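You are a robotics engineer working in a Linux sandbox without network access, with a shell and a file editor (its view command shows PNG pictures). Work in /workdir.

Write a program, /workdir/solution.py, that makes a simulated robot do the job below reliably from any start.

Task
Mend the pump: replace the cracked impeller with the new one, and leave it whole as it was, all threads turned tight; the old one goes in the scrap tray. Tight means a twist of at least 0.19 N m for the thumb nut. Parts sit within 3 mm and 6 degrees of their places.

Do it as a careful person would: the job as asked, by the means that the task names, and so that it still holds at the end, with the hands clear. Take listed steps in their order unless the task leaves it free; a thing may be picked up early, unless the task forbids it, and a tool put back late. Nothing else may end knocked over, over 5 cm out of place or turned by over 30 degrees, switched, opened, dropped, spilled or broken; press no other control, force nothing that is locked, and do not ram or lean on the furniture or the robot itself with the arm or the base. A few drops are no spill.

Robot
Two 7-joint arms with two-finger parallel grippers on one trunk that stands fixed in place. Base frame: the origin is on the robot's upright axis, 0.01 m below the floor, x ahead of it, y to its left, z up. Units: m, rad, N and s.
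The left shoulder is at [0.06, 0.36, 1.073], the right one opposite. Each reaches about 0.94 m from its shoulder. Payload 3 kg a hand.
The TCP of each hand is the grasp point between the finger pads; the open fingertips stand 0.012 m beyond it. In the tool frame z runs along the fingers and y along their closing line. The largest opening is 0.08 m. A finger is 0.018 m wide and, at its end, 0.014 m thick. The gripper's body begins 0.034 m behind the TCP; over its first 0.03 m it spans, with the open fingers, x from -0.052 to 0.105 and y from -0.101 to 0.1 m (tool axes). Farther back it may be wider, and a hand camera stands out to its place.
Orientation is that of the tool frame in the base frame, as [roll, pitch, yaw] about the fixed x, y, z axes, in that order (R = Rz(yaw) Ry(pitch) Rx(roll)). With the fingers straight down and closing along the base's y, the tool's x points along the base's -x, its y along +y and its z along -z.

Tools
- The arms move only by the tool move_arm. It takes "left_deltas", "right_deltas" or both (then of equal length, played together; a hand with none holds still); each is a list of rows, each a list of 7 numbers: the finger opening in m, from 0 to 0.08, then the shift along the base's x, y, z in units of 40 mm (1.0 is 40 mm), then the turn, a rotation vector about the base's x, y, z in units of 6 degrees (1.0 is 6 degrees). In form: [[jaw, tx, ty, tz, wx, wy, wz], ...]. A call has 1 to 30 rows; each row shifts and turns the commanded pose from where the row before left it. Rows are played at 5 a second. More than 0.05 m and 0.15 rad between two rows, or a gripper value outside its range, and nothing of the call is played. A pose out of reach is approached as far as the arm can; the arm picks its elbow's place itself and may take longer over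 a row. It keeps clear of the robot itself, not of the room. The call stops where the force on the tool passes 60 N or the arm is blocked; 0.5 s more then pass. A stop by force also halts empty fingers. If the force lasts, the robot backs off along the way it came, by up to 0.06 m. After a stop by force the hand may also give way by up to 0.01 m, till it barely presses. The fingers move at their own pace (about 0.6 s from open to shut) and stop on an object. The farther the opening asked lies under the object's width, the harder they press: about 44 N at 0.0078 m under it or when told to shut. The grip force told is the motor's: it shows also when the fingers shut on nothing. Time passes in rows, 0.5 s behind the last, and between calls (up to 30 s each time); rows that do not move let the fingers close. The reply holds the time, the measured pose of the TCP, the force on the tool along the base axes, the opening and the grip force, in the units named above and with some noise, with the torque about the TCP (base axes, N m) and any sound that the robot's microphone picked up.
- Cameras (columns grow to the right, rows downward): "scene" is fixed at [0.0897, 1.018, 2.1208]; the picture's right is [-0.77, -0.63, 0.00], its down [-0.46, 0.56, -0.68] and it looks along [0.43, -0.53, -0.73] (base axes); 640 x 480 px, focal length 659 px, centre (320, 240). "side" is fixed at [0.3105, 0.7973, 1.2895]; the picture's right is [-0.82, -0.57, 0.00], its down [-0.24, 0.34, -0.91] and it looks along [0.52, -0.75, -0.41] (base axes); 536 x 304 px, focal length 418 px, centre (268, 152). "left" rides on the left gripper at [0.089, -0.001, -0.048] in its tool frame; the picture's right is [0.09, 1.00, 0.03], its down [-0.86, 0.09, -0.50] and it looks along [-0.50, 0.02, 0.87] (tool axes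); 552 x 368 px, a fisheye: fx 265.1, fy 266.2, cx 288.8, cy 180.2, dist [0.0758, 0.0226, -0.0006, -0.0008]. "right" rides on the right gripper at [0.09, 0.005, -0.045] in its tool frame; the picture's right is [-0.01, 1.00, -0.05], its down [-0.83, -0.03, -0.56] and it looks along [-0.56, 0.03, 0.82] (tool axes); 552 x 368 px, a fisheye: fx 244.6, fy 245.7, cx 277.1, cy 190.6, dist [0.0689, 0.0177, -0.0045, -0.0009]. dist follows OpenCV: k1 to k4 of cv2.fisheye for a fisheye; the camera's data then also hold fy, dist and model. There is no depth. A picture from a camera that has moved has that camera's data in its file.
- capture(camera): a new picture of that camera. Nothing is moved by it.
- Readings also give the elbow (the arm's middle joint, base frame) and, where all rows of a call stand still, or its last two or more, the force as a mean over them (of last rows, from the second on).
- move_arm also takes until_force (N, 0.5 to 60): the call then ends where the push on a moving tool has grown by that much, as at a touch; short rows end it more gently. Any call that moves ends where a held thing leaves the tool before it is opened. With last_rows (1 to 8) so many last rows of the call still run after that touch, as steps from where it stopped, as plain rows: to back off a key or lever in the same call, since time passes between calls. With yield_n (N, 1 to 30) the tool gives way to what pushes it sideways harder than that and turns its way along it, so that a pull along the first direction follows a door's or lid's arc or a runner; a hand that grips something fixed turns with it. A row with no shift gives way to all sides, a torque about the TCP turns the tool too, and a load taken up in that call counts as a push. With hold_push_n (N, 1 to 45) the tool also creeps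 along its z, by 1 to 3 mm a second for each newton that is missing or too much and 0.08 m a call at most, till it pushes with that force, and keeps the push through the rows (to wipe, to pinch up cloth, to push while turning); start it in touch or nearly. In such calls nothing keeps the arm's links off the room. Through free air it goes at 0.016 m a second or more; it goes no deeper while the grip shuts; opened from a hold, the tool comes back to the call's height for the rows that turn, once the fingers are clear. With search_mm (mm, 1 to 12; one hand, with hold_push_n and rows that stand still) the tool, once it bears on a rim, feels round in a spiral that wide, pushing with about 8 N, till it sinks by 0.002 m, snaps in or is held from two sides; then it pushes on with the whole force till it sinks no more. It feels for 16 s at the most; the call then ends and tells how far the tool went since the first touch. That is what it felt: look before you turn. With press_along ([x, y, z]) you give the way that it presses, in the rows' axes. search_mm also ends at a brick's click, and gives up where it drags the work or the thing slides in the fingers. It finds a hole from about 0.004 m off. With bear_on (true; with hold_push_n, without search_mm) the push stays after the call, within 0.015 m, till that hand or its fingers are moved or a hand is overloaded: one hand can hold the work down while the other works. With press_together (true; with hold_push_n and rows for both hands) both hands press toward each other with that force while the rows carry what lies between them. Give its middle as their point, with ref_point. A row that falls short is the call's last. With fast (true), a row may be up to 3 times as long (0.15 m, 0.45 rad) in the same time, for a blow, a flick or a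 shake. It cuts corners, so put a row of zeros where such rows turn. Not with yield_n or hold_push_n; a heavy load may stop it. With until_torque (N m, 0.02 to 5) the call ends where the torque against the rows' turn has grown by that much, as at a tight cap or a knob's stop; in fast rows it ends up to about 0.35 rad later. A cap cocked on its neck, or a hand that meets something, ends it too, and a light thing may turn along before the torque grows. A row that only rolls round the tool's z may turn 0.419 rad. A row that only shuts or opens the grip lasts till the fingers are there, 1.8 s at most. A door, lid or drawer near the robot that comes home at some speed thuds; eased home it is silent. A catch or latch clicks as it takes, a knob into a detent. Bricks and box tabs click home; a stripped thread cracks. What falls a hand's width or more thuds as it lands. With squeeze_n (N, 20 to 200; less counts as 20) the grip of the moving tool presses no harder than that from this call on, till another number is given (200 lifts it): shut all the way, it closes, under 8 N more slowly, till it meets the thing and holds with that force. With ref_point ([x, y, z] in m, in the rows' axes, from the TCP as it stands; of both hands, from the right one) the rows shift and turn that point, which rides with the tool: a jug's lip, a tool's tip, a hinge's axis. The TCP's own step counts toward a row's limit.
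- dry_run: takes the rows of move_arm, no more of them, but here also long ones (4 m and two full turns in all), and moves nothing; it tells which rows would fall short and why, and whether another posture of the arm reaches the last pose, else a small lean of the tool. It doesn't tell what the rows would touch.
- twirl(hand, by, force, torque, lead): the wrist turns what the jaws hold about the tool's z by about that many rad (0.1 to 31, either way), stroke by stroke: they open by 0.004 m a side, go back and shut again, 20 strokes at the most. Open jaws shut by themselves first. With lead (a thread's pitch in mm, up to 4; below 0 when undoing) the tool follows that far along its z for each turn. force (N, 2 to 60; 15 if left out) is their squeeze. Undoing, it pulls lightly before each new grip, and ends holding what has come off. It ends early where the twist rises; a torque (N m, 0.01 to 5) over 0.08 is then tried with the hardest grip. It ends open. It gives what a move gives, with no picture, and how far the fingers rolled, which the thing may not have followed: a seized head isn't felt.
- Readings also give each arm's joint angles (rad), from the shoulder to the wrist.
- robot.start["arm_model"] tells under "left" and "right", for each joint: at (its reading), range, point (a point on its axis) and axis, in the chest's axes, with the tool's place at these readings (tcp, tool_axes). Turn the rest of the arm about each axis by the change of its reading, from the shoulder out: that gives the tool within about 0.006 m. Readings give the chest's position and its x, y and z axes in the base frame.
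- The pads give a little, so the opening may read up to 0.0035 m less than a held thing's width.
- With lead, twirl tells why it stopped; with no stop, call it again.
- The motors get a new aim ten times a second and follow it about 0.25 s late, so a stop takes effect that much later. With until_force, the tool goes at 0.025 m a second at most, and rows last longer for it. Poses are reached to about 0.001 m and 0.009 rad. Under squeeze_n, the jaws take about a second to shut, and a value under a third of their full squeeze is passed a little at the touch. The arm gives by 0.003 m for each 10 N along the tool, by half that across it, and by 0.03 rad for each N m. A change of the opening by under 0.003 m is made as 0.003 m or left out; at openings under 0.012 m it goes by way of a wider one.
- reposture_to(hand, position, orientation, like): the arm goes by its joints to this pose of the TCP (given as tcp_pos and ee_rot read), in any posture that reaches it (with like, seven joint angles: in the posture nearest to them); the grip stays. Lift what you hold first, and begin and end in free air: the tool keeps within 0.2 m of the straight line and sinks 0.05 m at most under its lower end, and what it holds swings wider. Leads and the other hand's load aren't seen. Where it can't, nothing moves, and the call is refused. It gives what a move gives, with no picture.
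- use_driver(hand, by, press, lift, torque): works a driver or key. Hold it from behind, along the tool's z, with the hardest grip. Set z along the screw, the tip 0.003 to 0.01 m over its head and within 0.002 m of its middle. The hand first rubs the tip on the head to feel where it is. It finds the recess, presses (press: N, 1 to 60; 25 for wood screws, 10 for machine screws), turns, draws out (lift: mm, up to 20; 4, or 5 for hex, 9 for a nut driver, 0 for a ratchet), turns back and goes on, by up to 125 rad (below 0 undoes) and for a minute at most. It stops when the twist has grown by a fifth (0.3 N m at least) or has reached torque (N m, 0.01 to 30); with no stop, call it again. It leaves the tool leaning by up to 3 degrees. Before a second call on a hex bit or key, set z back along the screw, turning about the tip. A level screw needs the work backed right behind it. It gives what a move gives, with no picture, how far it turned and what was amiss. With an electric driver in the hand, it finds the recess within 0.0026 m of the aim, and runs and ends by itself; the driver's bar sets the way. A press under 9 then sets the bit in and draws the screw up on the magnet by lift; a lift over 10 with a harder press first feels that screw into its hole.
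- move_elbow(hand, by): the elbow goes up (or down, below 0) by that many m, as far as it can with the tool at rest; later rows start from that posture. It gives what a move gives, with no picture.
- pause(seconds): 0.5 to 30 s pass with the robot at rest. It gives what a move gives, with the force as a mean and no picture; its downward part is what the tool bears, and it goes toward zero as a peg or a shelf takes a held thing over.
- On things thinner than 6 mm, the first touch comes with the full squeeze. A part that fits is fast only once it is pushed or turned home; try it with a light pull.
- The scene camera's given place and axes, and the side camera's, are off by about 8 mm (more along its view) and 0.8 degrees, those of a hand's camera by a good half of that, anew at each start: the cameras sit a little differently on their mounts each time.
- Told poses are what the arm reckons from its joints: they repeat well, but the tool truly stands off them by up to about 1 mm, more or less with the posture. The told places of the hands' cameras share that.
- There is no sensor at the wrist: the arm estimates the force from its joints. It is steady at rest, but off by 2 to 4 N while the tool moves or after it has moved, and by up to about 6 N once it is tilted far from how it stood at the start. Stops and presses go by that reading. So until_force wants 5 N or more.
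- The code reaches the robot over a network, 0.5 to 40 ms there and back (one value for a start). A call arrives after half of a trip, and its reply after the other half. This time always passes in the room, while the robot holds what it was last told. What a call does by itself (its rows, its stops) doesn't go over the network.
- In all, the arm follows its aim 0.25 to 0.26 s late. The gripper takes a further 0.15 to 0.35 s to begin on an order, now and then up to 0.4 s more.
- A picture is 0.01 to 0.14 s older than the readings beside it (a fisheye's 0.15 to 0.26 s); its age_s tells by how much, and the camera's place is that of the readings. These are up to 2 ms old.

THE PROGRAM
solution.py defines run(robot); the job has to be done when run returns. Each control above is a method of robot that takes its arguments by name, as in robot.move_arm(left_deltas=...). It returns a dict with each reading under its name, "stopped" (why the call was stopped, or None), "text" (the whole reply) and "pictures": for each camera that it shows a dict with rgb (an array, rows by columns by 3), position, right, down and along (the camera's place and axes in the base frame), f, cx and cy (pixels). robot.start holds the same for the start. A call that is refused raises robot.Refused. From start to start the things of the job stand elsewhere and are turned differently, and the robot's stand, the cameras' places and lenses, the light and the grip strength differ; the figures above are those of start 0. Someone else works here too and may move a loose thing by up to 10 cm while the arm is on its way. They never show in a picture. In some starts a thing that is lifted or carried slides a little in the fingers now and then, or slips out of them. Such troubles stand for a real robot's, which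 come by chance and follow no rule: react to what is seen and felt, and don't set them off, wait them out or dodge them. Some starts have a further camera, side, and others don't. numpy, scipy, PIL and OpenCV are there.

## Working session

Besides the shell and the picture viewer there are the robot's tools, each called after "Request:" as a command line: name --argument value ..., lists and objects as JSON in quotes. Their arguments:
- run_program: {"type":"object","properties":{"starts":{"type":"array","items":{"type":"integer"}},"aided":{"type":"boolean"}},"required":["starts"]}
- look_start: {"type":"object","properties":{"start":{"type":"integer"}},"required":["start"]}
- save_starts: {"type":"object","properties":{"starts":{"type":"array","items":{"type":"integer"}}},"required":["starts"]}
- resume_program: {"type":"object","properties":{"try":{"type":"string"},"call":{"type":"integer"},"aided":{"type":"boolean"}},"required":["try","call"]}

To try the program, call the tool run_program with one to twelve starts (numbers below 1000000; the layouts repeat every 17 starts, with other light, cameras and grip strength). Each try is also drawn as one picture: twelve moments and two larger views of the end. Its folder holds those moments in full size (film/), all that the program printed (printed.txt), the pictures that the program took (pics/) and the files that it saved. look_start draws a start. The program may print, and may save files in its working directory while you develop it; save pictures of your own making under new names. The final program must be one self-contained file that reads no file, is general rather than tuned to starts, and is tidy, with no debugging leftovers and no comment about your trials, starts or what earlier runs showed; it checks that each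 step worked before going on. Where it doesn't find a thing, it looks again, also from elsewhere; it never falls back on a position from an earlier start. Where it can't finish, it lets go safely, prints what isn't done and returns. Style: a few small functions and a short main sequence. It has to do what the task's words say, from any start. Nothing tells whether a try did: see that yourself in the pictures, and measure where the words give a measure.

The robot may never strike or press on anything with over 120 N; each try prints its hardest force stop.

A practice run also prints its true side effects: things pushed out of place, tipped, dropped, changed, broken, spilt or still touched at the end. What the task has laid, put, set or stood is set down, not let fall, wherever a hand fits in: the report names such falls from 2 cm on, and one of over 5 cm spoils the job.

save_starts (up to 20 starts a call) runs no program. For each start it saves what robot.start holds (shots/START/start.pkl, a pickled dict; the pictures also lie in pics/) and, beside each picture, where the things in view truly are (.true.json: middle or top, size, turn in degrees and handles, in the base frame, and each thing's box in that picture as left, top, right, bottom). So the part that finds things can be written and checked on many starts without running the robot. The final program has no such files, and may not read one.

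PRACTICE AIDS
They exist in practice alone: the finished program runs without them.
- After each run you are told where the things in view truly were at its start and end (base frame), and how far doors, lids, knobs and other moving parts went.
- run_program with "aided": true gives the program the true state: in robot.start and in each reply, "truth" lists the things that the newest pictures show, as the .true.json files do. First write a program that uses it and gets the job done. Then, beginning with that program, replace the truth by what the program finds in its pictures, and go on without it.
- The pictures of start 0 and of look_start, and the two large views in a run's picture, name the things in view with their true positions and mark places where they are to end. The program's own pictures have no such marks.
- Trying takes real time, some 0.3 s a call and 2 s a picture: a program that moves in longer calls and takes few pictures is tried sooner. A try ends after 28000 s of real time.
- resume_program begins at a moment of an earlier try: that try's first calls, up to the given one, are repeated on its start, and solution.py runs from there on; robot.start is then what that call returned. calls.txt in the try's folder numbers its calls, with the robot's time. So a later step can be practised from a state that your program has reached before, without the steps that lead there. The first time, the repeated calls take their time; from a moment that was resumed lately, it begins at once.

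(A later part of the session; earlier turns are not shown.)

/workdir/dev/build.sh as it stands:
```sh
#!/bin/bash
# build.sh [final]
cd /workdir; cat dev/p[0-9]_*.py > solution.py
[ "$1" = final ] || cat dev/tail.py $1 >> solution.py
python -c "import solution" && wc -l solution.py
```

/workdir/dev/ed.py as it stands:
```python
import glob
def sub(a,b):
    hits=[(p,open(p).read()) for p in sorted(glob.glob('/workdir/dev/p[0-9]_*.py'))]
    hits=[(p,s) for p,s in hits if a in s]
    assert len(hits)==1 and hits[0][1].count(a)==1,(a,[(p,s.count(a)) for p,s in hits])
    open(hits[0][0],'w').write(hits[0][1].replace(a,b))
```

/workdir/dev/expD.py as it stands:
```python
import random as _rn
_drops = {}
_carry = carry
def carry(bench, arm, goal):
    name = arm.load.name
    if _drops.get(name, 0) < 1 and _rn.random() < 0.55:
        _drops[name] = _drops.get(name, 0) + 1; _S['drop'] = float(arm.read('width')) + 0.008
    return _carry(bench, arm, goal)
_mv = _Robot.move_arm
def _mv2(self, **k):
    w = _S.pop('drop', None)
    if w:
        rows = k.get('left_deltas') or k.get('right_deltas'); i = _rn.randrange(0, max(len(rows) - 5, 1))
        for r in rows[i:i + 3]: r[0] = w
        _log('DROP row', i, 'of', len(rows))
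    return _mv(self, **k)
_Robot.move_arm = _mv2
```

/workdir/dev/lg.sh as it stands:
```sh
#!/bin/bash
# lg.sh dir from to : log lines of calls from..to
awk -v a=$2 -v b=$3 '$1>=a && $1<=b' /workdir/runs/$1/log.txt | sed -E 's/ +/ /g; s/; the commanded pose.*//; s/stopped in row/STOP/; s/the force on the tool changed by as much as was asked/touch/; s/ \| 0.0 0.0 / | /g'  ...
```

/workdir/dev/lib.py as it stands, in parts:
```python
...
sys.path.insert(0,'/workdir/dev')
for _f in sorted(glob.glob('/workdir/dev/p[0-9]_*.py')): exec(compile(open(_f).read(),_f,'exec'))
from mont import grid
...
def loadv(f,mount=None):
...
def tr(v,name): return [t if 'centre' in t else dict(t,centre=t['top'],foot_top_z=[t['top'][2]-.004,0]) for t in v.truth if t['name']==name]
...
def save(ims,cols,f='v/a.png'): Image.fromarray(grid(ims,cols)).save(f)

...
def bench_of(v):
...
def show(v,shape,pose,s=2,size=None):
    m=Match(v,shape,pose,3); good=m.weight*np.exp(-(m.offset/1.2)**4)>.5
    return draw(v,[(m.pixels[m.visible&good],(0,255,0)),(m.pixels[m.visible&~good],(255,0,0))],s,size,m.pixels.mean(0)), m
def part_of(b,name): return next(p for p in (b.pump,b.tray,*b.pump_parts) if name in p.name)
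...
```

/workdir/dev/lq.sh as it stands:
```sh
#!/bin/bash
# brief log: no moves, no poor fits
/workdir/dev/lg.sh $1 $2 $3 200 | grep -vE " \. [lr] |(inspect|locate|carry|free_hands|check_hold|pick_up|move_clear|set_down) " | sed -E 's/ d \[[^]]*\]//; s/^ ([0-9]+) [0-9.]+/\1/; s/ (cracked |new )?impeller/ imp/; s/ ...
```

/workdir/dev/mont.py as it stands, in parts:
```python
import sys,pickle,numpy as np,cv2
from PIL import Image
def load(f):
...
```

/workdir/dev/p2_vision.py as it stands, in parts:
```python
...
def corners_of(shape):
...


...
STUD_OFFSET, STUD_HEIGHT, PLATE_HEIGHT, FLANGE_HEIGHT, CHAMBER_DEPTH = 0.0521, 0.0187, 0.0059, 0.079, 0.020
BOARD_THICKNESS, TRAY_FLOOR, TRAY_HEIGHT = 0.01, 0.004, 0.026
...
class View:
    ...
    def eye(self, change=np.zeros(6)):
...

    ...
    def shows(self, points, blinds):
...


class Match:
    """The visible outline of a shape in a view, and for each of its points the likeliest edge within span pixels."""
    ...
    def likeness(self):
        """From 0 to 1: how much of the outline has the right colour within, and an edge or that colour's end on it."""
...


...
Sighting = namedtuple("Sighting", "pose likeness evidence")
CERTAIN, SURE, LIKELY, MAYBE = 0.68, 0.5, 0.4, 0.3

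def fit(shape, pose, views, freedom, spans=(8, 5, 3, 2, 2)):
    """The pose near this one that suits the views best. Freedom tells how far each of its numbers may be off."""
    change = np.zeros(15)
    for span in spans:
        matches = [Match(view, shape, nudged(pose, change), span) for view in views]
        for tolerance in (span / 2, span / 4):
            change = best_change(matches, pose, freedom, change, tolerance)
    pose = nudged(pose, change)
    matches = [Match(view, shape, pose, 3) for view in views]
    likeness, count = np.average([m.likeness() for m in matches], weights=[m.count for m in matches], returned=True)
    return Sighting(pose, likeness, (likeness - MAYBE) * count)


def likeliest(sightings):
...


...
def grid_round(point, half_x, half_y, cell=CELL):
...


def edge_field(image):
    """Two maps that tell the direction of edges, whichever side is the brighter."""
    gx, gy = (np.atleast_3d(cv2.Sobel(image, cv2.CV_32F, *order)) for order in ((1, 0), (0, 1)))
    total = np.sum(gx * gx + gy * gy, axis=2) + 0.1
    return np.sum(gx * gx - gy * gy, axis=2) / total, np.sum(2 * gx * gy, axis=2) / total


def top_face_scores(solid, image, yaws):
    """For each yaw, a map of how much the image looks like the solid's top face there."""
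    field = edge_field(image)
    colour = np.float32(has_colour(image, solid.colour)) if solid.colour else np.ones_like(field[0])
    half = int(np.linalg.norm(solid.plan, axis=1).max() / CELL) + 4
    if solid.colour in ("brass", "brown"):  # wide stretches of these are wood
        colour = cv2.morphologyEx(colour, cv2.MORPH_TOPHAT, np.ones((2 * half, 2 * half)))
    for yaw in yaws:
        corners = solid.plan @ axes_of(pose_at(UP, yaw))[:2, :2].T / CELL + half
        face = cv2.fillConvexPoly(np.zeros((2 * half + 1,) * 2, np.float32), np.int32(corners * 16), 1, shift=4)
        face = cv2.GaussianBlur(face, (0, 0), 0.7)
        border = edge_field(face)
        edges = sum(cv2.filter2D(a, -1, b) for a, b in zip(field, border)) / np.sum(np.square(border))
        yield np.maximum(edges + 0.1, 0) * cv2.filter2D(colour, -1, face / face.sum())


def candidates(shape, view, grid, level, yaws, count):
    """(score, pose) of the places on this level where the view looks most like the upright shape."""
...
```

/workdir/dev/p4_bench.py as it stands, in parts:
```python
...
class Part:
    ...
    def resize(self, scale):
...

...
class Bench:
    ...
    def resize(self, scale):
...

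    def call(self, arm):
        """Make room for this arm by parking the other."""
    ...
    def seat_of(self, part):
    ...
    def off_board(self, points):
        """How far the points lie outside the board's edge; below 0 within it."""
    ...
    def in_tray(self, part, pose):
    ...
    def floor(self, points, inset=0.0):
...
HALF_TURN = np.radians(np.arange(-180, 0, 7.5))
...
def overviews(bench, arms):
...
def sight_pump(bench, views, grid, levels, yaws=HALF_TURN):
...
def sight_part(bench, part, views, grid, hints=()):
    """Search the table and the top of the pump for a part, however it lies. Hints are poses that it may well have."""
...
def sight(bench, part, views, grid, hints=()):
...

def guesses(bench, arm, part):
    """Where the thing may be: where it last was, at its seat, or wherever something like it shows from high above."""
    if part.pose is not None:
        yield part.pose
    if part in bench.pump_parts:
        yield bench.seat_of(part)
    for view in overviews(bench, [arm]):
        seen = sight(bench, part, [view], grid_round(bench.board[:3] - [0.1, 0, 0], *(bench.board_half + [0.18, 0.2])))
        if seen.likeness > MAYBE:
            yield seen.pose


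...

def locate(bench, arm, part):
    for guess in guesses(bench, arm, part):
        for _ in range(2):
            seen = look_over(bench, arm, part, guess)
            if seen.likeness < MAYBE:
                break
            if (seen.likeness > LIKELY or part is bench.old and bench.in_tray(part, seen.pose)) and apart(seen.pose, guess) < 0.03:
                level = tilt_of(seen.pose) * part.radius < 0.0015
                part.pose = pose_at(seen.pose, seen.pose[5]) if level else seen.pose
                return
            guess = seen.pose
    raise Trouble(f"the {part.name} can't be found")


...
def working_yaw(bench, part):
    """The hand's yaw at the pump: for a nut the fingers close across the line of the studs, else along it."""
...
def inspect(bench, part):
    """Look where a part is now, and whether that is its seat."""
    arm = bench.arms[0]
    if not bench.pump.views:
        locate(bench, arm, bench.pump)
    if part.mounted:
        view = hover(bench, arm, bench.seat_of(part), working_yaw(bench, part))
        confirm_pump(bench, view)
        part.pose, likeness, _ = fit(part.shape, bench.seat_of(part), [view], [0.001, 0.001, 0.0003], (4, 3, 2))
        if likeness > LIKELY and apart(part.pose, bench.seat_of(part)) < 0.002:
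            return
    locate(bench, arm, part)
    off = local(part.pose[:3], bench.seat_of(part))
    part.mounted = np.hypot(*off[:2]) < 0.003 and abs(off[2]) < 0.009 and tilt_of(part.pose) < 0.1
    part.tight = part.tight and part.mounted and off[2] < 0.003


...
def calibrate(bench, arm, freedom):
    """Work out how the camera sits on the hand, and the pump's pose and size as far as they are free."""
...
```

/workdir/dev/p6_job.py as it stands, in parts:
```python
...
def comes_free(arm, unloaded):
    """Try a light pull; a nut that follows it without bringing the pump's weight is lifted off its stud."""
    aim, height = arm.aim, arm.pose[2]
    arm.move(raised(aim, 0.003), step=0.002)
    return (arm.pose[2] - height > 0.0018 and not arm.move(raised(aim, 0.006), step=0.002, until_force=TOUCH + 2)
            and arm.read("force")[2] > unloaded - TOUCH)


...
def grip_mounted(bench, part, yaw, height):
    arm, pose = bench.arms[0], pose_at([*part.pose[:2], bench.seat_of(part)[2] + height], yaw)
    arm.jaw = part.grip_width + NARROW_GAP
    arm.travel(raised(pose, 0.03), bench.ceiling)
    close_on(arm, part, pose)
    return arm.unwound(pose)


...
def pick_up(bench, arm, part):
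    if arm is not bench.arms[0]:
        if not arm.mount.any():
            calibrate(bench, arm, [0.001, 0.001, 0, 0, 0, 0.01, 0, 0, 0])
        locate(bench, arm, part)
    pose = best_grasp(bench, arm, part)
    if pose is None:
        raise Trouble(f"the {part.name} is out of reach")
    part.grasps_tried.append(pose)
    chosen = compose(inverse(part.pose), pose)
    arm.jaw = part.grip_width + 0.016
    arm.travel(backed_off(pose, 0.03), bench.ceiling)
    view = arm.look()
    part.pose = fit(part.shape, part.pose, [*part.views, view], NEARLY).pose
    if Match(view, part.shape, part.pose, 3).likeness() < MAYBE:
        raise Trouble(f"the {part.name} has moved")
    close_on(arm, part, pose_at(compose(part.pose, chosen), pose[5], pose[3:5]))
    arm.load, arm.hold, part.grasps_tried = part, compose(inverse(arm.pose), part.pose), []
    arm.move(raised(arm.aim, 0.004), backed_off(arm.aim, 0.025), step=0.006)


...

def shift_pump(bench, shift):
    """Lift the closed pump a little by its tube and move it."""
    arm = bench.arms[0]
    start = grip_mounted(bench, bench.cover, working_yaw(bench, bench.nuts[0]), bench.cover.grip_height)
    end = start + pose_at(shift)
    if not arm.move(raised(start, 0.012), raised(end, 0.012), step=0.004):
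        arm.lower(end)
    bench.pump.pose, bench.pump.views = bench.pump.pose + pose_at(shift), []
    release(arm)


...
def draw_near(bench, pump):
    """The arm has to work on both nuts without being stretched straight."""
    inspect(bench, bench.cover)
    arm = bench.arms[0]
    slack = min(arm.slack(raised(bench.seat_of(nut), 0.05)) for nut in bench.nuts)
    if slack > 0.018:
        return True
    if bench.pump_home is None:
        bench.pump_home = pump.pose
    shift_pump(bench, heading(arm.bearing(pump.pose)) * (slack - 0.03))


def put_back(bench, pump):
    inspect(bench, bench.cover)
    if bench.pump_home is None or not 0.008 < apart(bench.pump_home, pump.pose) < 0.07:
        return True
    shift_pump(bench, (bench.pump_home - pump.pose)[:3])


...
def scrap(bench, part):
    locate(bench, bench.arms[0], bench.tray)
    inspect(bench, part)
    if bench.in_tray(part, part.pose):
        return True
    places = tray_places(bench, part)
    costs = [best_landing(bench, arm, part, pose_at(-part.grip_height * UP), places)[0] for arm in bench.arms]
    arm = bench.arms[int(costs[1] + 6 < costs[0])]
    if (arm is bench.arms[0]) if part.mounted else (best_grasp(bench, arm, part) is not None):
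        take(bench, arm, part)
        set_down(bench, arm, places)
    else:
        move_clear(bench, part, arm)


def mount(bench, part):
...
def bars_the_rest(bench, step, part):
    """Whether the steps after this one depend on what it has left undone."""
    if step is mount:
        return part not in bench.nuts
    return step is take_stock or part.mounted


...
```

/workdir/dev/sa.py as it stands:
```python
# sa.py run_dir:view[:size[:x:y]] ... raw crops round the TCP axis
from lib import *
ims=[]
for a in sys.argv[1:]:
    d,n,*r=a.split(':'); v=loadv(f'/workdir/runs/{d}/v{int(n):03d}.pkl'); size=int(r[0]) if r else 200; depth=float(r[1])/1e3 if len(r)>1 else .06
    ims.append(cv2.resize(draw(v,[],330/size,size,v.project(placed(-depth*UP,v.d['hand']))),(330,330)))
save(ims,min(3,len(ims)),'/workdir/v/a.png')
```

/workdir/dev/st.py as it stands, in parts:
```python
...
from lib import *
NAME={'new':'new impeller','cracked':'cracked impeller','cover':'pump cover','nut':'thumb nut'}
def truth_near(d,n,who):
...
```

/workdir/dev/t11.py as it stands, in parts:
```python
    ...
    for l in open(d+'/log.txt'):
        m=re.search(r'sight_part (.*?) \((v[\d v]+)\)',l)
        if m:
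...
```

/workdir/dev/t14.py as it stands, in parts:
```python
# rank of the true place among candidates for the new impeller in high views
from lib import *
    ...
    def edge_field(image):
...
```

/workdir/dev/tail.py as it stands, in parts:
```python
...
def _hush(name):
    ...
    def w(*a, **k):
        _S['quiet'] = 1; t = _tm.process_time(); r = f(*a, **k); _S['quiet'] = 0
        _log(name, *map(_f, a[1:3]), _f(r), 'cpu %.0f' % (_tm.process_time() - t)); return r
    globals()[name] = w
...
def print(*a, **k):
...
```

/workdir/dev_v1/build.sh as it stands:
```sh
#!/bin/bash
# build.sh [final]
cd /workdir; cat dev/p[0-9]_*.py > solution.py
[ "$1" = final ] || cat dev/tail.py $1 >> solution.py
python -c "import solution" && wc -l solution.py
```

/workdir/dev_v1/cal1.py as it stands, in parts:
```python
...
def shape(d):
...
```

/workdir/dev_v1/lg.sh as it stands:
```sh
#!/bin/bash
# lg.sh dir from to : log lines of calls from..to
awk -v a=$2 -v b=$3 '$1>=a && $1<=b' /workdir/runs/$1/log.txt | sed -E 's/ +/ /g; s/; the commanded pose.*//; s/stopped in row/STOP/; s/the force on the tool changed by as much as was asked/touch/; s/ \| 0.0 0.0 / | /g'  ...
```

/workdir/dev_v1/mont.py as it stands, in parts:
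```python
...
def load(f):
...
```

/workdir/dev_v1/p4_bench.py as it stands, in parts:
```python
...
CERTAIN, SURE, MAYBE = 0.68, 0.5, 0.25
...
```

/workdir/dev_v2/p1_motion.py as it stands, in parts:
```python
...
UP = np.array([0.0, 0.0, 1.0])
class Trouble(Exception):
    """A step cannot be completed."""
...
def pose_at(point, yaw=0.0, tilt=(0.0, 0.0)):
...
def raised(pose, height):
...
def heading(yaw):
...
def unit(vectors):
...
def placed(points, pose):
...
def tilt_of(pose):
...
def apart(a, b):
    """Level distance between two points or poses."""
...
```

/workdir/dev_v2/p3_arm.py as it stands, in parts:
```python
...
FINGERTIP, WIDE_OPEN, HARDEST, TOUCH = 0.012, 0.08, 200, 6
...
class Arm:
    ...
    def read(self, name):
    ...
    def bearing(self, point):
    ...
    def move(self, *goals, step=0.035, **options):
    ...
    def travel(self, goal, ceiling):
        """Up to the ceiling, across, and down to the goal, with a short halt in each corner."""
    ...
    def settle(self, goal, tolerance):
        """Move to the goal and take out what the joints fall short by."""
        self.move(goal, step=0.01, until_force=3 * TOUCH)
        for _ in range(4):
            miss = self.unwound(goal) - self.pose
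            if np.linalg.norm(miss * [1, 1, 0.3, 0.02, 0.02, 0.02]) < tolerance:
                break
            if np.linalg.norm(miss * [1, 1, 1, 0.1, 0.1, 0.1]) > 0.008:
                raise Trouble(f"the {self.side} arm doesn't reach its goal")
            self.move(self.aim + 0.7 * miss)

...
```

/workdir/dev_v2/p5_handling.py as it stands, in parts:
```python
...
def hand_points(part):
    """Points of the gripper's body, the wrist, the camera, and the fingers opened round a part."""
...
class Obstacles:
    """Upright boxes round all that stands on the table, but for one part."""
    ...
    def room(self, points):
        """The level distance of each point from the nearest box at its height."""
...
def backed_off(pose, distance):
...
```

View /workdir/v/a.png

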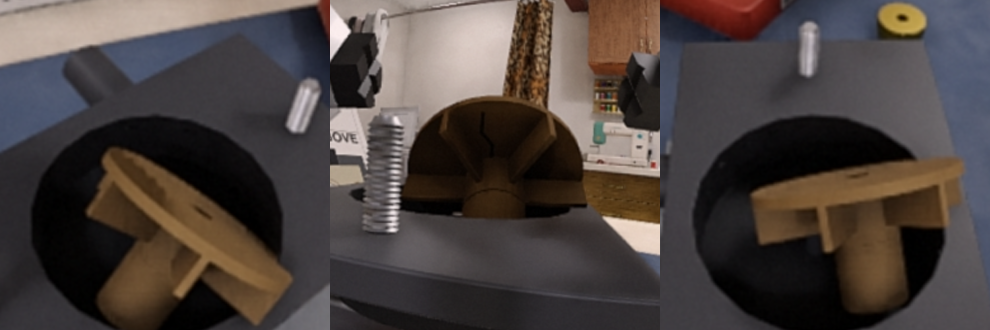

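```bash
cd /workdir/dev; grep -E "^ *(20[0-9]|22[0-9]|23[0-9]) .*fit \(v[0-9]+ v" ../runs/021_start291/log.txt | cut -c1-100; ../dev/lg.sh 021_start291 201 209 120 | grep " \. "; cat > t15.py <<'E'
from lib import *
v=loadv('/workdir/runs/021_start291/v044.pkl'); b=bench_of(v); part=b.old
pose=np.r_[np.array([908.2,136.3,820.6])/1e3,np.radians([23.7,-41.7,-150.4])]
ob=Obstacles(b,part); H=hand_points(part)
for back in (0,.03):
    P=placed(H,backed_off(pose,back)); r=ob.room(P)
    for i in r.argsort()[:4]: print(back,H[i]*1e3,P[i]*1e3,r[i]*1e3)
    print('lowest',H[P[:,2].argmin()]*1e3,P[P[:,2].argmin()]*1e3)
print(b.board,b.pump.pose,b.tray.pose,v.d['hand'])
E
python t15.py; python sa.py 021_start291:44:552:40; python - <<'E'
from PIL import Image
import pickle,cv2
d=pickle.load(open('/workdir/runs/021_start291/v044.pkl','rb')); a=cv2.imdecode(d['pic']['png'],1)
d=pickle.load(open('/workdir/runs/021_start291/v042.pkl','rb')); b=cv2.imdecode(d['pic']['png'],1)[::-1,::-1]
import numpy as np
Image.fromarray(np.hstack([a,b])).save('/workdir/v/a.png')
E
```

```text
 202  525.3    fit (v42 v43 v44) [907.6 135.4 787.2 | 0.0 0.2 -0.7] d [-0.5 -0.4 -1.0] L 0.76
 232  587.0    fit (v50 v51) [907.9 135.6 787.2 | -0.1 -0.0 -0.3] d [-0.4 -0.7 -0.4] L 0.76
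 201 525.3 . l 20 [887.6 121.7 844.6] F [ 0.5 -5.7 5.4] Tz 0.66 w 33.0 0.0 
 203 526.3 . l 2 until_f=18 [887.6 121.8 844.3] F [ 0.9 -5.2 6.1] Tz 0.65 w 33.0 0.0 
 204 527.3 . l 2 [887.3 121.4 844.6] F [ 3.4 -9.3 10.5] Tz 0.59 w 33.0 0.0 
 205 528.2 . l 2 [887.6 121.8 844.4] F [ 3.5 -11.9 13.8] Tz 0.89 w 33.0 0.0 
 206 529.1 . l 2 [887.5 121.7 844.5] F [ 3.6 -14.1 17.3] Tz 0.89 w 33.0 0.0 
 207 530.1 . l 2 [887.3 121.5 844.7] F [ 8.1 -17.2 20.2] Tz 0.91 w 33.0 0.0 
 208 531.1 . l 11 until_f=6 [887.0 121.4 843.7] F [ 0.1 -1.5 -0.3] Tz 0.17 w 33.0 0.2 STOP 2 (left hand): touch
 209 532.9 . l 19 until_f=6 [893.0 124.4 838.8] F [-0.6 -1.8 -0.5] Tz 0.26 w 33.0 0.2 STOP 6 (left hand): touch
0 [  9.      30.2654 -12.    ] [925.6596 111.4132 805.8758] 1.070519855887693
0 [  9.      20.2654 -12.    ] [920.7196 120.1078 805.8773] 1.1531192054714914
0 [   0. -101.   36.] [835.0599 210.9039 844.7204] 8.399976320361283
0 [  9.      10.2654 -12.    ] [915.7796 128.8024 805.8788] 11.004595165241033
lowest [  9.      30.2654 -12.    ] [925.6596 111.4132 805.8758]
0.03 [  17.3333 -101.       45.    ] [799.7845 190.8592 857.9606] 2.187307636230609
0.03 [   0. -101.   36.] [815.6882 199.894  864.8082] 4.187848587505483
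0.03 [ 17.3333 -84.1667  45.    ] [808.1002 176.2233 857.9581] 14.001319325189337
0.03 [  0.     -84.1667  36.    ] [824.0039 185.2581 864.8057] 17.918193047503305
lowest [  9.      30.2654 -12.    ] [906.2879 100.4034 825.9636]
[0.8102 0.2341 0.788  0.     0.     0.2075] [ 0.798   0.2634  0.8667  0.      0.     -2.008 ] [0.9071 0.0402 0.788  0.     0.     0.4636] [ 0.8876  0.1217  0.8446  0.4173 -0.7247 -2.6396]
```

View /workdir/v/a.png

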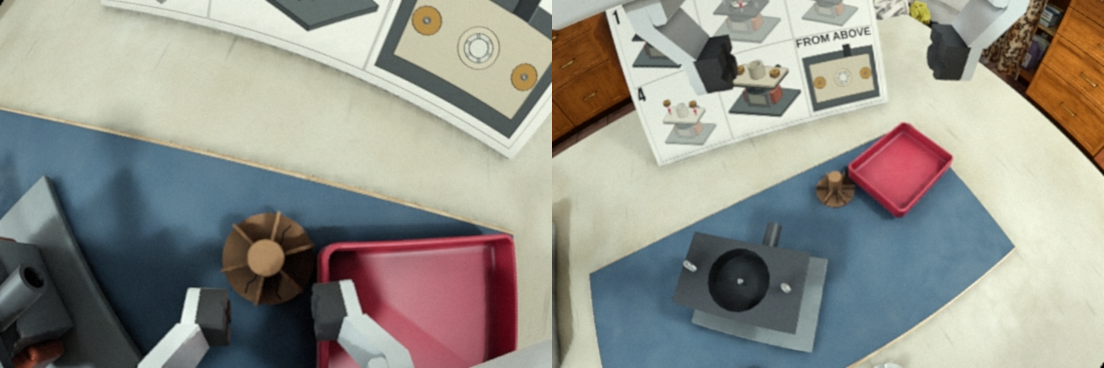

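```bash
cd /workdir/dev && python - <<'E'
from ed import sub
# candidates
sub('axis=2) + 0.1\n','axis=2) + 0.005\n')
sub('border = edge_field(face)','border = edge_field(face / 5)')
# tumbled needs more
sub('''    return Sighting(pose, likeness, (likeness - MAYBE) * count)''','''    return Sighting(pose, likeness, (likeness - doubt(pose) - MAYBE) * count)''')
sub('''def fit(shape, pose, views, freedom''','''def doubt(pose):
    """Among the many tilted poses one may suit by chance, so they need that much more likeness."""
    return 0.1 * (tilt_of(pose) > 0.25)


def fit(shape, pose, views, freedom''')
sub('''def guesses(bench, arm, part):
    """Where the thing may be: where it last was, at its seat, or wherever something like it shows from high above."""
    if part.pose is not None:
        yield part.pose
    if part in bench.pump_parts:
        yield bench.seat_of(part)
    for view in overviews(bench, [arm]):
        seen = sight(bench, part, [view], grid_round(bench.board[:3] - [0.1, 0, 0], *(bench.board_half + [0.18, 0.2])))
        if seen.likeness > MAYBE:
            yield seen.pose
''','''def guesses(bench, arms, part):
    """For each arm, where the thing may be: where it last was, at its seat, or where its like shows from high above."""
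    for arm in arms:
        if not arm.mount.any():
            calibrate(bench, arm, [0.001, 0.001, 0, 0, 0, 0.01, 0, 0, 0])
        if part.pose is not None:
            yield arm, part.pose
        if part in bench.pump_parts:
            yield arm, bench.seat_of(part)
        for view in overviews(bench, [arm]):
            seen = sight(bench, part, [view], grid_round(bench.board[:3] - [0.1, 0, 0], *(bench.board_half + [0.18, 0.2])))
            if seen.likeness > MAYBE:
                yield arm, seen.pose
''')
sub('''def locate(bench, arm, part):
    for guess in guesses(bench, arm, part):''','''def locate(bench, arms, part):
    for arm, guess in guesses(bench, arms, part):''')
sub('''            if (seen.likeness > LIKELY or part is bench.old and bench.in_tray(part, seen.pose)) and apart(seen.pose, guess) < 0.03:
''','''            convincing = seen.likeness > LIKELY + doubt(seen.pose) or part is bench.old and bench.in_tray(part, seen.pose)
            if convincing and apart(seen.pose, guess) < 0.03:
''')
sub('locate(bench, arm, bench.pump)','locate(bench, [arm], bench.pump)')
sub('''    locate(bench, arm, part)
    off = local''','''    locate(bench, bench.arms, part)
    off = local''')
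sub('''        locate(bench, arm, part)
    return True''','''        locate(bench, bench.arms, part)
    bench.pump_home = pump.pose
    return True''')
sub('''        if not arm.mount.any():
            calibrate(bench, arm, [0.001, 0.001, 0, 0, 0, 0.01, 0, 0, 0])
        locate(bench, arm, part)
''','''        locate(bench, [arm], part)
''')
sub('locate(bench, bench.arms[0], bench.tray)','locate(bench, bench.arms, bench.tray)')
sub('''    arm.travel(backed_off(pose, 0.03), bench.ceiling)
''','''    bench.call(arm).travel(raised(backed_off(pose, 0.03), 0.04), bench.ceiling)
    arm.settle(backed_off(pose, 0.03), 0.004)
''')
sub('''    if Match(view, part.shape, part.pose, 3).likeness() < MAYBE:''','''    if len(part.grasps_tried) == 1 and Match(view, part.shape, part.pose, 3).likeness() < MAYBE:''')
sub('raise Trouble(f"the {part.name} has moved")','raise Trouble(f"the {part.name} seems to have moved")')
sub('''    arm.travel(raised(pose, 0.03), bench.ceiling)''','''    bench.call(arm).travel(raised(pose, 0.03), bench.ceiling)''')
sub('''        self.move(goal, step=0.01, until_force=3 * TOUCH)
''','''        if self.move(goal, step=0.01, until_force=3 * TOUCH) and self.reply["stopped"]:
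            raise Trouble(f"something is in the way of the {self.side} hand")
''')
sub('''    aim, height = arm.aim, arm.pose[2]
    arm.move(raised(aim, 0.003), step=0.002)
    return (arm.pose[2] - height > 0.0018 and''','''    height = arm.pose[2]
    aim = raised(arm.aim, max(height - arm.aim[2], 0))
    arm.move(raised(aim, 0.003), step=0.002)
    return (arm.pose[2] - height > 0.0009 and''')
sub('''def shift_pump(bench, shift):
    """Lift the closed pump a little by its tube and move it."""
    arm = bench.arms[0]
    start = grip_mounted(bench, bench.cover, working_yaw(bench, bench.nuts[0]), bench.cover.grip_height)
    end = start + pose_at(shift)
''','''def shift_pump(bench, goal):
    """Lift the closed pump a little by its tube and move it."""
    arm = bench.arms[0]
    start = grip_mounted(bench, bench.cover, working_yaw(bench, bench.nuts[0]), bench.cover.grip_height)
    end = start + goal - bench.pump.pose
''')
sub('bench.pump.pose, bench.pump.views = bench.pump.pose + pose_at(shift), []','bench.pump.pose, bench.pump.views = goal, []')
sub('''    if bench.pump_home is None:
        bench.pump_home = pump.pose
    shift_pump(bench, heading(arm.bearing(pump.pose)) * (slack - 0.03))''','''    shift_pump(bench, pump.pose + pose_at(heading(arm.bearing(pump.pose)) * (slack - 0.03)))''')
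sub('''    if bench.pump_home is None or not 0.008 < apart(bench.pump_home, pump.pose) < 0.07:
        return True
    shift_pump(bench, (bench.pump_home - pump.pose)[:3])''','''    if not 0.01 < np.linalg.norm((bench.pump_home - pump.pose) * [1, 1, 0, 0, 0, 0.05]) < 0.07:
        return True
    shift_pump(bench, bench.pump_home)''')
sub('''    return step is take_stock or part.mounted
''','''    return step is take_stock or (step in (put_aside, scrap) and apart(part.pose, bench.pump.pose) < 0.06)
''')
E
grep -n "def sight_pump" -A6 p4_bench.py; grep -n "HALF_TURN" p*.py
```

```text
143:def sight_pump(bench, views, grid, levels, yaws=HALF_TURN):
144-    shape = bench.shape_of(bench.pump)
145-    poses = [pose for view, level in product(views, levels) for _, pose in candidates(shape, view, grid, level, yaws, 2)]
146-    return likeliest(fit(shape, pose, views, [0.01, 0.01, 0.012 * (len(levels) > 1), 0, 0, 0.1], (5, 3, 2))
147-                     for pose in poses if bench.off_board(pose[:3]) < 0.03)
148-
149-
p4_bench.py:97:HALF_TURN = np.radians(np.arange(-180, 0, 7.5))
p4_bench.py:143:def sight_pump(bench, views, grid, levels, yaws=HALF_TURN):
p4_bench.py:153:    yaws, count = ([0], 6) if part.round else (HALF_TURN, 2)
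```

```bash
cd /workdir/dev && python - <<'E'
from ed import sub
sub('''    if step is mount:
        return part not in bench.nuts
    return step is take_stock or (step in (put_aside, scrap) and apart(part.pose, bench.pump.pose) < 0.06)
''','''    if step in (put_aside, scrap):
        return part.mounted or apart(part.pose, bench.pump.pose) < 0.06
    return step is take_stock or part in (bench.new, bench.cover)
''')
E
cd ..; dev/build.sh dev/expD.py; cd dev; time OMP_NUM_THREADS=1 python t11.py '021*' 4
```

```text
1426 solution.py
cover 1 False 46(223:85) 36(223:80) 31(223:75) 23
cover 2 False 46(223:66) 35(5:24) 33(5:26) 23 21 16 2
cover 2 True 54(117:43) 75(117:41) 82(20:54) 82 82 84 84 84 85 85 86 87 94
cracked 1 True 77(12:45)
cracked 2 False 30(9:34!e14) 15(12:43) 14(12:46) 0
cracked 2 True 52(291:63) 55(0:29) 56(223:187) 58 62 66 66 69 69 70 73 74 75 81 82 84 84
new 1 False 51(223:21) 41(211:16) 35(211:21) 35
new 1 True 44(223:13) 51(223:16) 59(12:13) 69 70 74 79 80
new 2 False 30(223:17) 21(262:52) 21(211:14) 20 20 20 19 17 17 16 16 14 14 13 13 13
new 2 True 48(117:32) 64(262:47) 69(12:14) 70 75 77 79 84
nut 1 False 70(11:22) 70(11:184) 69(11:178) 69 66 65 55 55
nut 2 False 57(9:87!e4) 35(11:176) 27(11:20) 18 12 10 8 8 7
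nut 2 True 46(291:20) 55(117:58) 55(117:60) 60 68 69 69 71 72 73 77 77 80 80 83 84 84 85 87 89 89 90 91 91 92 92 93 93 93 93 94 96 97
real	4m11.501s
user	8m17.471s
sys	0m0.521s
```

```bash
cd /workdir/dev && cat > t16.py <<'E'
# re-run sight_pump (survey + locate views) and compare with the truth
from lib import *
import collections
C=[]
for d in sorted(glob.glob(f'/workdir/runs/{sys.argv[1]}')):
    ns=[int(m[1]) for m in re.finditer(r'sight_pump \(v(\d+)\)',open(d+'/log.txt').read())]
    C+=[(d,n) for n in ns[:2]+[n for n in ns if n>12][:3]]
def work(c):
    d,n=c; v=loadv(f'{d}/v{n:03d}.pkl'); b=bench_of(loadv(f'{d}/v003.pkl') if n<3 else v)
    if n<3: s=sight_pump(b,[v],grid_round(b.board,*(b.board_half+.05)),b.board[2]+FLANGE_HEIGHT+np.array([-.025,0,.025]))
    else: s=sight_pump(b,[v],grid_round(b.pump.pose,.14,.14),[b.pump.pose[2]])
    old=re.search(r'sight_pump \(v%d\) \((?:\[.*?\]|None) ([\d.e-]+)'%n,open(d+'/log.txt').read())[1]
    return d.split('start')[-1],n,round(float(old)*100),round(s.likeness*100)
from multiprocessing import Pool
R=Pool(2).map(work,C); print(len(R),[r for r in R if abs(r[2]-r[3])>8])
E
OMP_NUM_THREADS=1 python t16.py '0[12][19]*'
```

```text
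multiprocessing.pool.RemoteTraceback: 
"""
Traceback (most recent call last):
  File "/workdir/dev/t16.py", line 12, in work
    old=re.search(r'sight_pump \(v%d\) \((?:\[.*?\]|None) ([\d.e-]+)'%n,open(d+'/log.txt').read())[1]
        ~~~~~~~~~~~~~~~~~~~~~~~~~~~~~~~~~~~~~~~~~~~~~~~~~~~~~~~~~~~~~~~~~~~~~~~~~~~~~~~~~~~~~~~~~~^^^
TypeError: 'NoneType' object is not subscriptable
"""

The above exception was the direct cause of the following exception:

Traceback (most recent call last):
  File "/workdir/dev/t16.py", line 15, in <module>
    R=Pool(2).map(work,C); print(len(R),[r for r in R if abs(r[2]-r[3])>8])
TypeError: 'NoneType' object is not subscriptable
```

```bash
cd /workdir/dev && sed -i "s/\\\\((?:\\\\\[.\*?\\\\\]|None) (\[\\\\d.e-\]+)'%n,open(d+'\/log.txt').read())\[1\]/XX/" t16.py; python - <<'E'
s=open('t16.py').read().split('\n')
s=[l if not l.startswith('    old=') else "    old=(re.search(r'sight_pump \\(v%d\\) \\(\\[.*?\\] ([\\d.e-]+)'%n,open(d+'/log.txt').read()) or [0,0])[1]" for l in s]
open('t16.py','w').write('\n'.join(s))
E
OMP_NUM_THREADS=1 python t16.py '0[12][19]*'; ./lq.sh 021_start5 118 150 120 | grep -E "TRUE|sight_part|TROUBLE|best_grasp"; ./lq.sh 021_start9 152 175 120 | grep -E "TRUE|sight_part|TROUBLE"; ./lq.sh 021_start262 211 235 120 | grep -E "TRUE|sight_part|TROUBLE"
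```

```text
99 [('101', 1, 0, 64), ('101', 2, 0, 74), ('101', 24, 0, 90), ('101', 33, 0, 63), ('101', 34, 0, 59), ('103', 1, 0, 69), ('103', 2, 0, 79), ('106', 1, 0, 88), ('106', 2, 0, 79), ('106', 32, 0, 83), ('106', 33, 0, 75), ('106', 34, 0, 71), ('107', 1, 0, 73), ('107', 2, 0, 81), ('107', 49, 0, 86), ('107', 54, 0, 85), ('107', 69, 0, 87), ('109', 1, 0, 19), ('109', 2, 0, 73), ('111', 1, 0, 77), ('111', 2, 0, 74), ('111', 53, 0, 86), ('112', 1, 0, 80), ('112', 2, 0, 75), ('112', 54, 0, 86), ('113', 1, 0, 68), ('113', 2, 0, 78), ('113', 43, 0, 93), ('113', 59, 0, 84), ('114', 1, 0, 23), ('114', 2, 0, 84), ('115', 1, 0, 72), ('115', 2, 0, 80), ('116', 1, 0, 65), ('116', 2, 0, 70), ('116', 32, 0, 58), ('116', 33, 0, 45), ('116', 34, 0, 43), ('117', 1, 0, 66), ('117', 2, 0, 67), ('0', 1, 0, 69), ('0', 2, 0, 72), ('0', 34, 0, 85), ('0', 59, 0, 86), ('0', 65, 0, 88), ('11', 1, 0, 58), ('11', 2, 0, 76), ('11', 14, 0, 95), ('11', 34, 0, 96), ('11', 54, 0, 94), ('117', 1, 0, 65), ('117', 2, 0, 68), ('117', 40, 0, 82), ('117', 57, 0, 59), ('12', 1, 0, 33), ('12', 2, 0, 84), ('12', 20, 0, 88), ('12', 40, 0, 90), ('12', 50, 0, 91), ('20', 1, 0, 66), ('20', 2, 0, 67), ('20', 16, 0, 77), ('20', 21, 0, 51), ('20', 22, 0, 35), ('211', 1, 0, 70), ('211', 2, 0, 74), ('211', 30, 0, 53), ('211', 31, 0, 18), ('211', 32, 0, 16), ('223', 1, 0, 13), ('223', 2, 0, 67), ('223', 30, 0, 42), ('223', 31, 0, 15), ('223', 32, 0, 12), ('262', 2, 0, 80), ('262', 15, 0, 90), ('262', 36, 0, 89), ('262', 51, 0, 89), ('291', 2, 0, 74), ('291', 14, 0, 84), ('291', 39, 0, 85), ('291', 46, 0, 88), ('44', 1, 0, 76), ('44', 2, 0, 81), ('44', 20, 0, 96), ('44', 27, 0, 86), ('44', 36, 0, 86), ('5', 1, 0, 84), ('5', 2, 0, 80), ('5', 18, 0, 93), ('5', 23, 0, 91), ('5', 30, 0, 89), ('9', 1, 0, 81), ('9', 2, 0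, 85), ('9', 13, 0, 89), ('9', 31, 0, 86), ('9', 45, 0, 83)]
118 TRUE pump cover [758. 59. 928.] foot 0.909 yaw -114 tilt 0
119 !! TROUBLE the cover slipped out of the fingers
125 TRUE pump cover [519. 160. 821.] foot 0.777 yaw -99 tilt 125
129 sight_part cover (v24 v25) ([504 162 833 | 19 122 -98] 0.9368 204.4)
133 sight_part cover (v26 v27) ([504 162 832 | 19 122 -99] 0.9134 187.7)
133 best_grasp left cover -> [527 158 819 | 8 55 -9]
133 best_grasp left cover -> [527 158 819 | 8 55 -9]
141 TRUE pump cover [540. 157. 834.] foot 0.79 yaw -99 tilt 125
142 !! TROUBLE the cover slipped out of the fingers
148 TRUE pump cover [525. 162. 821.] foot 0.777 yaw -101 tilt 125
152 TRUE imp [743. -23. 906.] foot 0.887 yaw -74 tilt 0
153 !! TROUBLE the imp slipped out of the fingers
159 TRUE imp [ 872. -126. 816.] foot 0.775 yaw -91 tilt 124
165 sight_part imp (v32 v33) ([882 -136 827 | -86 -88 -1] 0.6899 115)
169 sight_part imp (v34 v35) ([881 -136 828 | -87 -86 -3] 0.692 115.6)
211 TRUE imp [653. 5. 785.] foot 0.767 yaw -162 tilt 0
212 !! TROUBLE the imp slipped out of the fingers
218 TRUE imp [675. 75. 768.] foot 0.739 yaw -160 tilt 17
222 sight_part imp (v52 v53) ([653 221 781 | 108 -87 14] 0.189 -17.54)
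226 sight_part imp (v54 v55) ([654 223 782 | 100 -79 7] 0.1993 -16.02)
228 sight_part imp (v56) ([679 72 744 | 0 -16 -1] 0.7976 79.12)
232 sight_part imp (v57 v58) ([680 75 749 | 0 -16 3] 0.7699 147.6)
```

```bash
cd /workdir/dev && cat > t17.py <<'E'
# recall of sight_part on hard cases (tumbled or pale on the table) that are truly in view: t17.py [python patch expr]
from lib import *
import lib,time,collections
TN=lambda name:'thumb nut' if 'nut' in name else 'pump cover' if name=='cover' else name
def setup(d,name,ns):
    vs=[loadv(f'{d}/v{n:03d}.pkl') for n in ns]; b=bench_of(vs[-1])
    return vs,b,part_of(b,name),grid_round(vs[0].d['hand'],.14,.14) if len(ns)>1 else grid_round(b.board[:3] - [0.1, 0, 0], *(b.board_half + [0.18, 0.2]))
def cases():
    C=[]
    for d in sorted(glob.glob('/workdir/runs/01[579]*')+glob.glob('/workdir/runs/0[2-9]*')):
        cnt=collections.Counter()
        if not os.path.exists(d+'/log.txt'): continue
        for m in re.finditer(r'sight_part (.*?) \((v[\d v]+)\)',open(d+'/log.txt').read()):
            ns=[int(x[1:]) for x in m[2].split()]
            try: vs,b,part,g=setup(d,m[1],ns)
            except Exception: continue
            if not vs[0].truth: break
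            for t in tr(vs[0],TN(m[1])):
                c=np.array(t['centre']); hard=t['tilt']>15 or (m[1] in('cover','new impeller') and b.off_board(c)>-.02)
                if hard and all(v.shows(np.array([c+part.radius*.7*heading(a) for a in range(6)]),[]).all() and tr(v,TN(m[1])) for v in vs) and apart(g.reshape(-1,3).T,c).min()<.003:
                    k=(m[1],len(ns),*(c*100).round()); cnt[k]+=1
                    if cnt[k]<=2: C.append((d,m[1],ns,t))
    return C
if not os.path.exists('c17.pkl'): pickle.dump(cases(),open('c17.pkl','wb'))
C=pickle.load(open('c17.pkl','rb'))
src=''.join(open(f).read() for f in sorted(glob.glob('/workdir/dev/p[0-9]_*.py')))
for a,b in zip(sys.argv[1::2],sys.argv[2::2]): assert a in src,a; src=src.replace(a,b)
exec(src,lib.__dict__); from lib import *
def work(c):
    d,name,ns,t=c; vs,b,part,g=setup(d,name,ns); t0=time.process_time(); s=sight_part(b,part,vs,g)
    e=np.linalg.norm(t['centre']-placed(corners_of(part.shape)[:,2].max()/2*UP,s.pose))*1e3 if s.pose is not None else 999
    ok=(e<5 and abs(t['tilt']-np.degrees(tilt_of(s.pose)))<12) if len(ns)>1 else e<30
    return ok,'%s:%s:%d%s@%d'%(name.split()[-1 if 'nut' in name else 0][:3],d.split('/')[-1].replace('_start','/')[1:],ns[0],'h'*(len(ns)==1),t['tilt'])+'~'*(int(e<30)),s.likeness,time.process_time()-t0
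from multiprocessing import Pool
R=Pool(2).map(work,C,1); print(sum(r[0] for r in R),'of',len(R),'cpu %.0f'%sum(r[3] for r in R),*[r[1] for r in R if not r[0]])
E
export OMP_NUM_THREADS=1; time python t17.py; python t17.py '+ 0.005
' '+ 0.1
' 'face / 5' 'face'
```

```text
112 of 136 cpu 424 nut:17/11:86@44~ nut:17/11:88@44~ new:17/12:8h@11 nut:17/2:29h@90 nut:17/2:143@90~ nut:17/2:145h@90 nut:17/2:148h@90 cra:17/5:36@125~ cra:17/5:38h@125 nut:17/9:93@90~ nut:17/9:95h@90 cra:21/12:43@128 cra:21/12:46@128 new:21/211:8h@0 new:21/211:13h@0 new:21/223:8h@0 cov:21/223:66@123 cov:21/223:72h@123 cov:21/223:75h@123 cov:21/223:92@123 cov:21/5:24@125 cov:21/5:26@125 cra:21/9:34@124~ nut:21/9:87@180~
113 of 136 cpu 388 nut:17/11:86@44~ nut:17/11:88@44~ nut:17/2:29h@90 nut:17/2:143@90~ nut:17/2:145h@90 nut:17/2:148h@90 cra:17/5:36@125 cra:17/5:38h@125 nut:17/9:93@90~ nut:17/9:95h@90 cra:21/12:43@128 cra:21/12:46@128 new:21/211:8h@0 new:21/211:13h@0 new:21/223:8h@0 new:21/223:13h@0 cov:21/223:66@123 cov:21/223:72h@123 cov:21/223:75h@123 cov:21/223:92@123 cov:21/5:26@125 cra:21/9:34@124~ nut:21/9:87@180~
real	4m20.925s
user	7m51.008s
sys	0m0.893s
```

```bash
cd /workdir/dev && export OMP_NUM_THREADS=1; (python t17.py 'rough[:6]' 'rough[:14]'; python t17.py 'range(0, 360, 45)' 'range(0, 360, 30)';  python t17.py '(10, 6, 4)' '(16, 10, 6, 4)'; python t17.py '(4, 3, 2, 2)) for' '(6, 4, 4, 3, 3, 2, 2)) for' ) > t17.out 2>&1; cat t17.out
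```

```text
Still running in the background as job /tmp/bash_jobs.1000/b6581cc6ba42 (pid 8227).
```

```bash
cd /workdir/dev && cat t17.out
```

```text
112 of 136 cpu 464 nut:17/11:86@44~ nut:17/11:88@44~ new:17/12:8h@11 nut:17/2:29h@90 nut:17/2:143@90~ nut:17/2:145h@90 cra:17/5:36@125~ cra:17/5:38h@125 nut:17/9:91@90~ nut:17/9:93@90~ nut:17/9:95h@90 cra:21/12:43@128 cra:21/12:46@128 new:21/211:8h@0 new:21/211:13h@0 new:21/223:8h@0 cov:21/223:66@123 cov:21/223:72h@123 cov:21/223:75h@123 cov:21/223:92@123 cov:21/5:24@125 cov:21/5:26@125 cra:21/9:34@124~ nut:21/9:87@180~
112 of 136 cpu 512 nut:17/11:86@44~ nut:17/11:88@44~ new:17/12:8h@11 nut:17/2:29h@90 nut:17/2:143@90~ nut:17/2:145h@90 nut:17/2:148h@90 cra:17/5:38h@125 nut:17/9:91@90~ nut:17/9:93@90~ nut:17/9:95h@90 cra:21/12:43@128 cra:21/12:46@128 new:21/211:8h@0 new:21/211:13h@0 new:21/223:8h@0 cov:21/223:66@123 cov:21/223:72h@123 cov:21/223:75h@123 cov:21/223:92@123 cov:21/5:24@125 cov:21/5:26@125 cra:21/9:34@124~ nut:21/9:87@180~
112 of 136 cpu 480 nut:17/11:86@44~ nut:17/11:88@44~ new:17/12:8h@11 nut:17/2:29h@90 nut:17/2:143@90~ nut:17/2:145h@90 nut:17/2:148h@90 cra:17/5:38h@125 nut:17/9:91@90~ nut:17/9:93@90~ nut:17/9:95h@90 nut:19/107:52@180~ cra:21/12:43@128 cra:21/12:46@128 new:21/211:8h@0 new:21/211:13h@0 new:21/223:8h@0 cov:21/223:66@123 cov:21/223:72h@123 cov:21/223:75h@123 cov:21/223:92@123 cov:21/5:24@125 cov:21/5:26@125 nut:21/9:87@180~
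112 of 136 cpu 397 nut:17/11:86@44~ nut:17/11:88@44~ new:17/12:8h@11 nut:17/2:29h@90 nut:17/2:143@90~ nut:17/2:145h@90 nut:17/2:148h@90 cra:17/5:36@125~ cra:17/5:38h@125 nut:17/9:93@90~ nut:17/9:95h@90 cra:21/12:43@128 cra:21/12:46@128 new:21/211:8h@0 new:21/211:13h@0 new:21/223:8h@0 cov:21/223:66@123 cov:21/223:72h@123 cov:21/223:75h@123 cov:21/223:92@123 cov:21/5:24@125 cov:21/5:26@125 cra:21/9:34@124~ nut:21/9:87@180~
```

```bash
cd /workdir/dev && sed -i 's/^from multiprocessing import Pool/if __name__=="__main__":\n  from multiprocessing import Pool/; s/^R=Pool/  R=Pool/' t17.py && cat > t18.py <<'E'
from t17 import *
want='17/11:86 17/2:143 17/5:36 17/9:93 21/12:43 21/223:66 21/5:26 21/9:34 21/9:87'.split(); ims=[]
for d,name,ns,t in C:
    key='%s:%d'%(d.split('/')[-1].replace('_start','/')[1:],ns[0])
    if key in want:
        vs,b,part,g=setup(d,name,ns); h=corners_of(part.shape)[:,2].max()/2; S=[]
        for w in range(0,360,20):
          for y in ([0] if part.round else range(0,180,20)):
            p=pose_at(0*UP,np.radians(y),np.radians(t['tilt'])*heading(np.radians(w))); p[:3]=t['centre']-placed(h*UP,p); S.append(fit(part.shape,p,vs,[.003]*3+[.1,.1,.1]))
        s=likeliest(S); got=sight_part(b,part,vs,g); cs=placed(corners_of(part.shape),s.pose)
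        mid=placed(part.shape[0].middle,s.pose); yaws, count = ([0], 6) if part.round else (HALF_TURN, 2); P=[]
        for k,v in enumerate(vs):
            for layer in [(g, b.board[2] - BOARD_THICKNESS / 3), (grid_round(b.pump.pose, 0.08, 0.08), b.pump.pose[2])]:
                for sc,p in candidates(part.shape,v,*layer,yaws,count): P.append((-sc,k,np.linalg.norm(np.cross(unit(placed(part.shape[0].middle,p)-v.eye()),mid-v.eye()))*1e3))
        print(key,name,'true L%.2f ev%.0f tilt%.0f sunk%.1f'%(s.likeness,s.evidence,np.degrees(tilt_of(s.pose)),np.max(b.floor(cs,.01)-cs[:,2])*1e3),'got L%.2f ev%.0f tilt%.0f'%(got.likeness,got.evidence,np.degrees(tilt_of(got.pose))),*['%d:%.0f'%x[1:] for x in sorted(P)[:8]])
        for v in vs: ims.append(cv2.resize(show(v,part.shape,s.pose,2,int(part.radius*4500))[0],(170,170)))
save(ims,6,'/workdir/v/a.png')
E
OMP_NUM_THREADS=1 python t18.py
```

```text
17/11:86 right nut true L0.67 ev48 tilt44 sunk-0.9 got L0.92 ev87 tilt6 1:29 0:31 1:5 0:5 0:108 0:134 0:114 1:155
17/2:143 right nut true L0.57 ev30 tilt90 sunk0.6 got L0.25 ev-7 tilt5 0:1 1:2 0:185 1:103 0:106 0:115 1:21 0:112
17/5:36 cracked impeller true L0.81 ev124 tilt125 sunk-0.3 got L0.28 ev-32 tilt134 0:12 1:15 0:18 1:21 0:9 1:33 0:30 1:7
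17/9:93 right nut true L0.52 ev24 tilt90 sunk2.0 got L0.37 ev-7 tilt170 0:186 0:2 1:168 1:2 1:165 0:183 1:155 1:162
21/12:43 cracked impeller true L0.70 ev96 tilt127 sunk-61.0 got L0.15 ev-46 tilt145 0:22 0:7 1:17 0:20 1:15 1:24 0:27 0:13
21/223:66 cover true L0.57 ev50 tilt124 sunk1.0 got L0.46 ev16 tilt23 1:88 0:70 0:95 1:82 0:153 1:168 1:169 0:136
21/5:26 cover true L0.92 ev159 tilt124 sunk-0.3 got L0.33 ev-18 tilt20 1:66 0:63 0:81 1:63 0:150 1:173 0:144 1:166
21/9:34 cracked impeller true L0.68 ev83 tilt123 sunk0.6 got L0.30 ev1 tilt11 1:10 0:14 0:204 1:192 1:135 0:24 1:18 1:137
21/9:87 right nut true L0.70 ev66 tilt178 sunk1.1 got L0.57 ev38 tilt164 0:149 1:2 0:1 1:127 0:123 1:120 0:131 0:137
```

View /workdir/v/a.png

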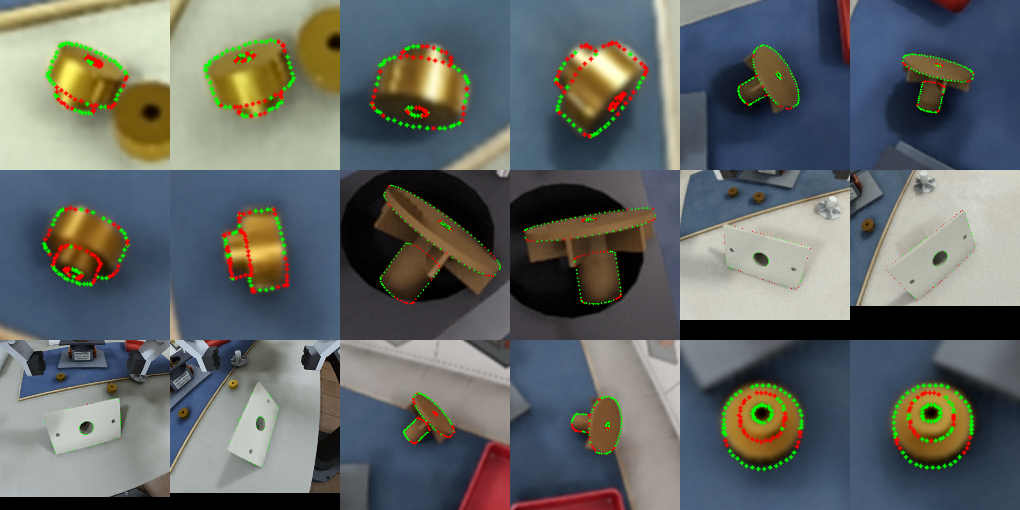

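```bash
cd /workdir/dev && export OMP_NUM_THREADS=1; (python t17.py '(10, 6, 4)' 'np.geomspace(620 * part.radius, 4, 4)' '(HALF_TURN, 2)' '(HALF_TURN, 4)' ; python t17.py '(10, 6, 4)' 'np.geomspace(620 * part.radius, 4, 4)' '(HALF_TURN, 2)' '(HALF_TURN, 4)' 'np.maximum(edges + 0.1, 0)' 'np.maximum(edges + 0.4, 0)' ) > t17.out 2>&1; cat t17.out
```

```text
Still running in the background as job /tmp/bash_jobs.1000/95299d261748 (pid 8541).
```

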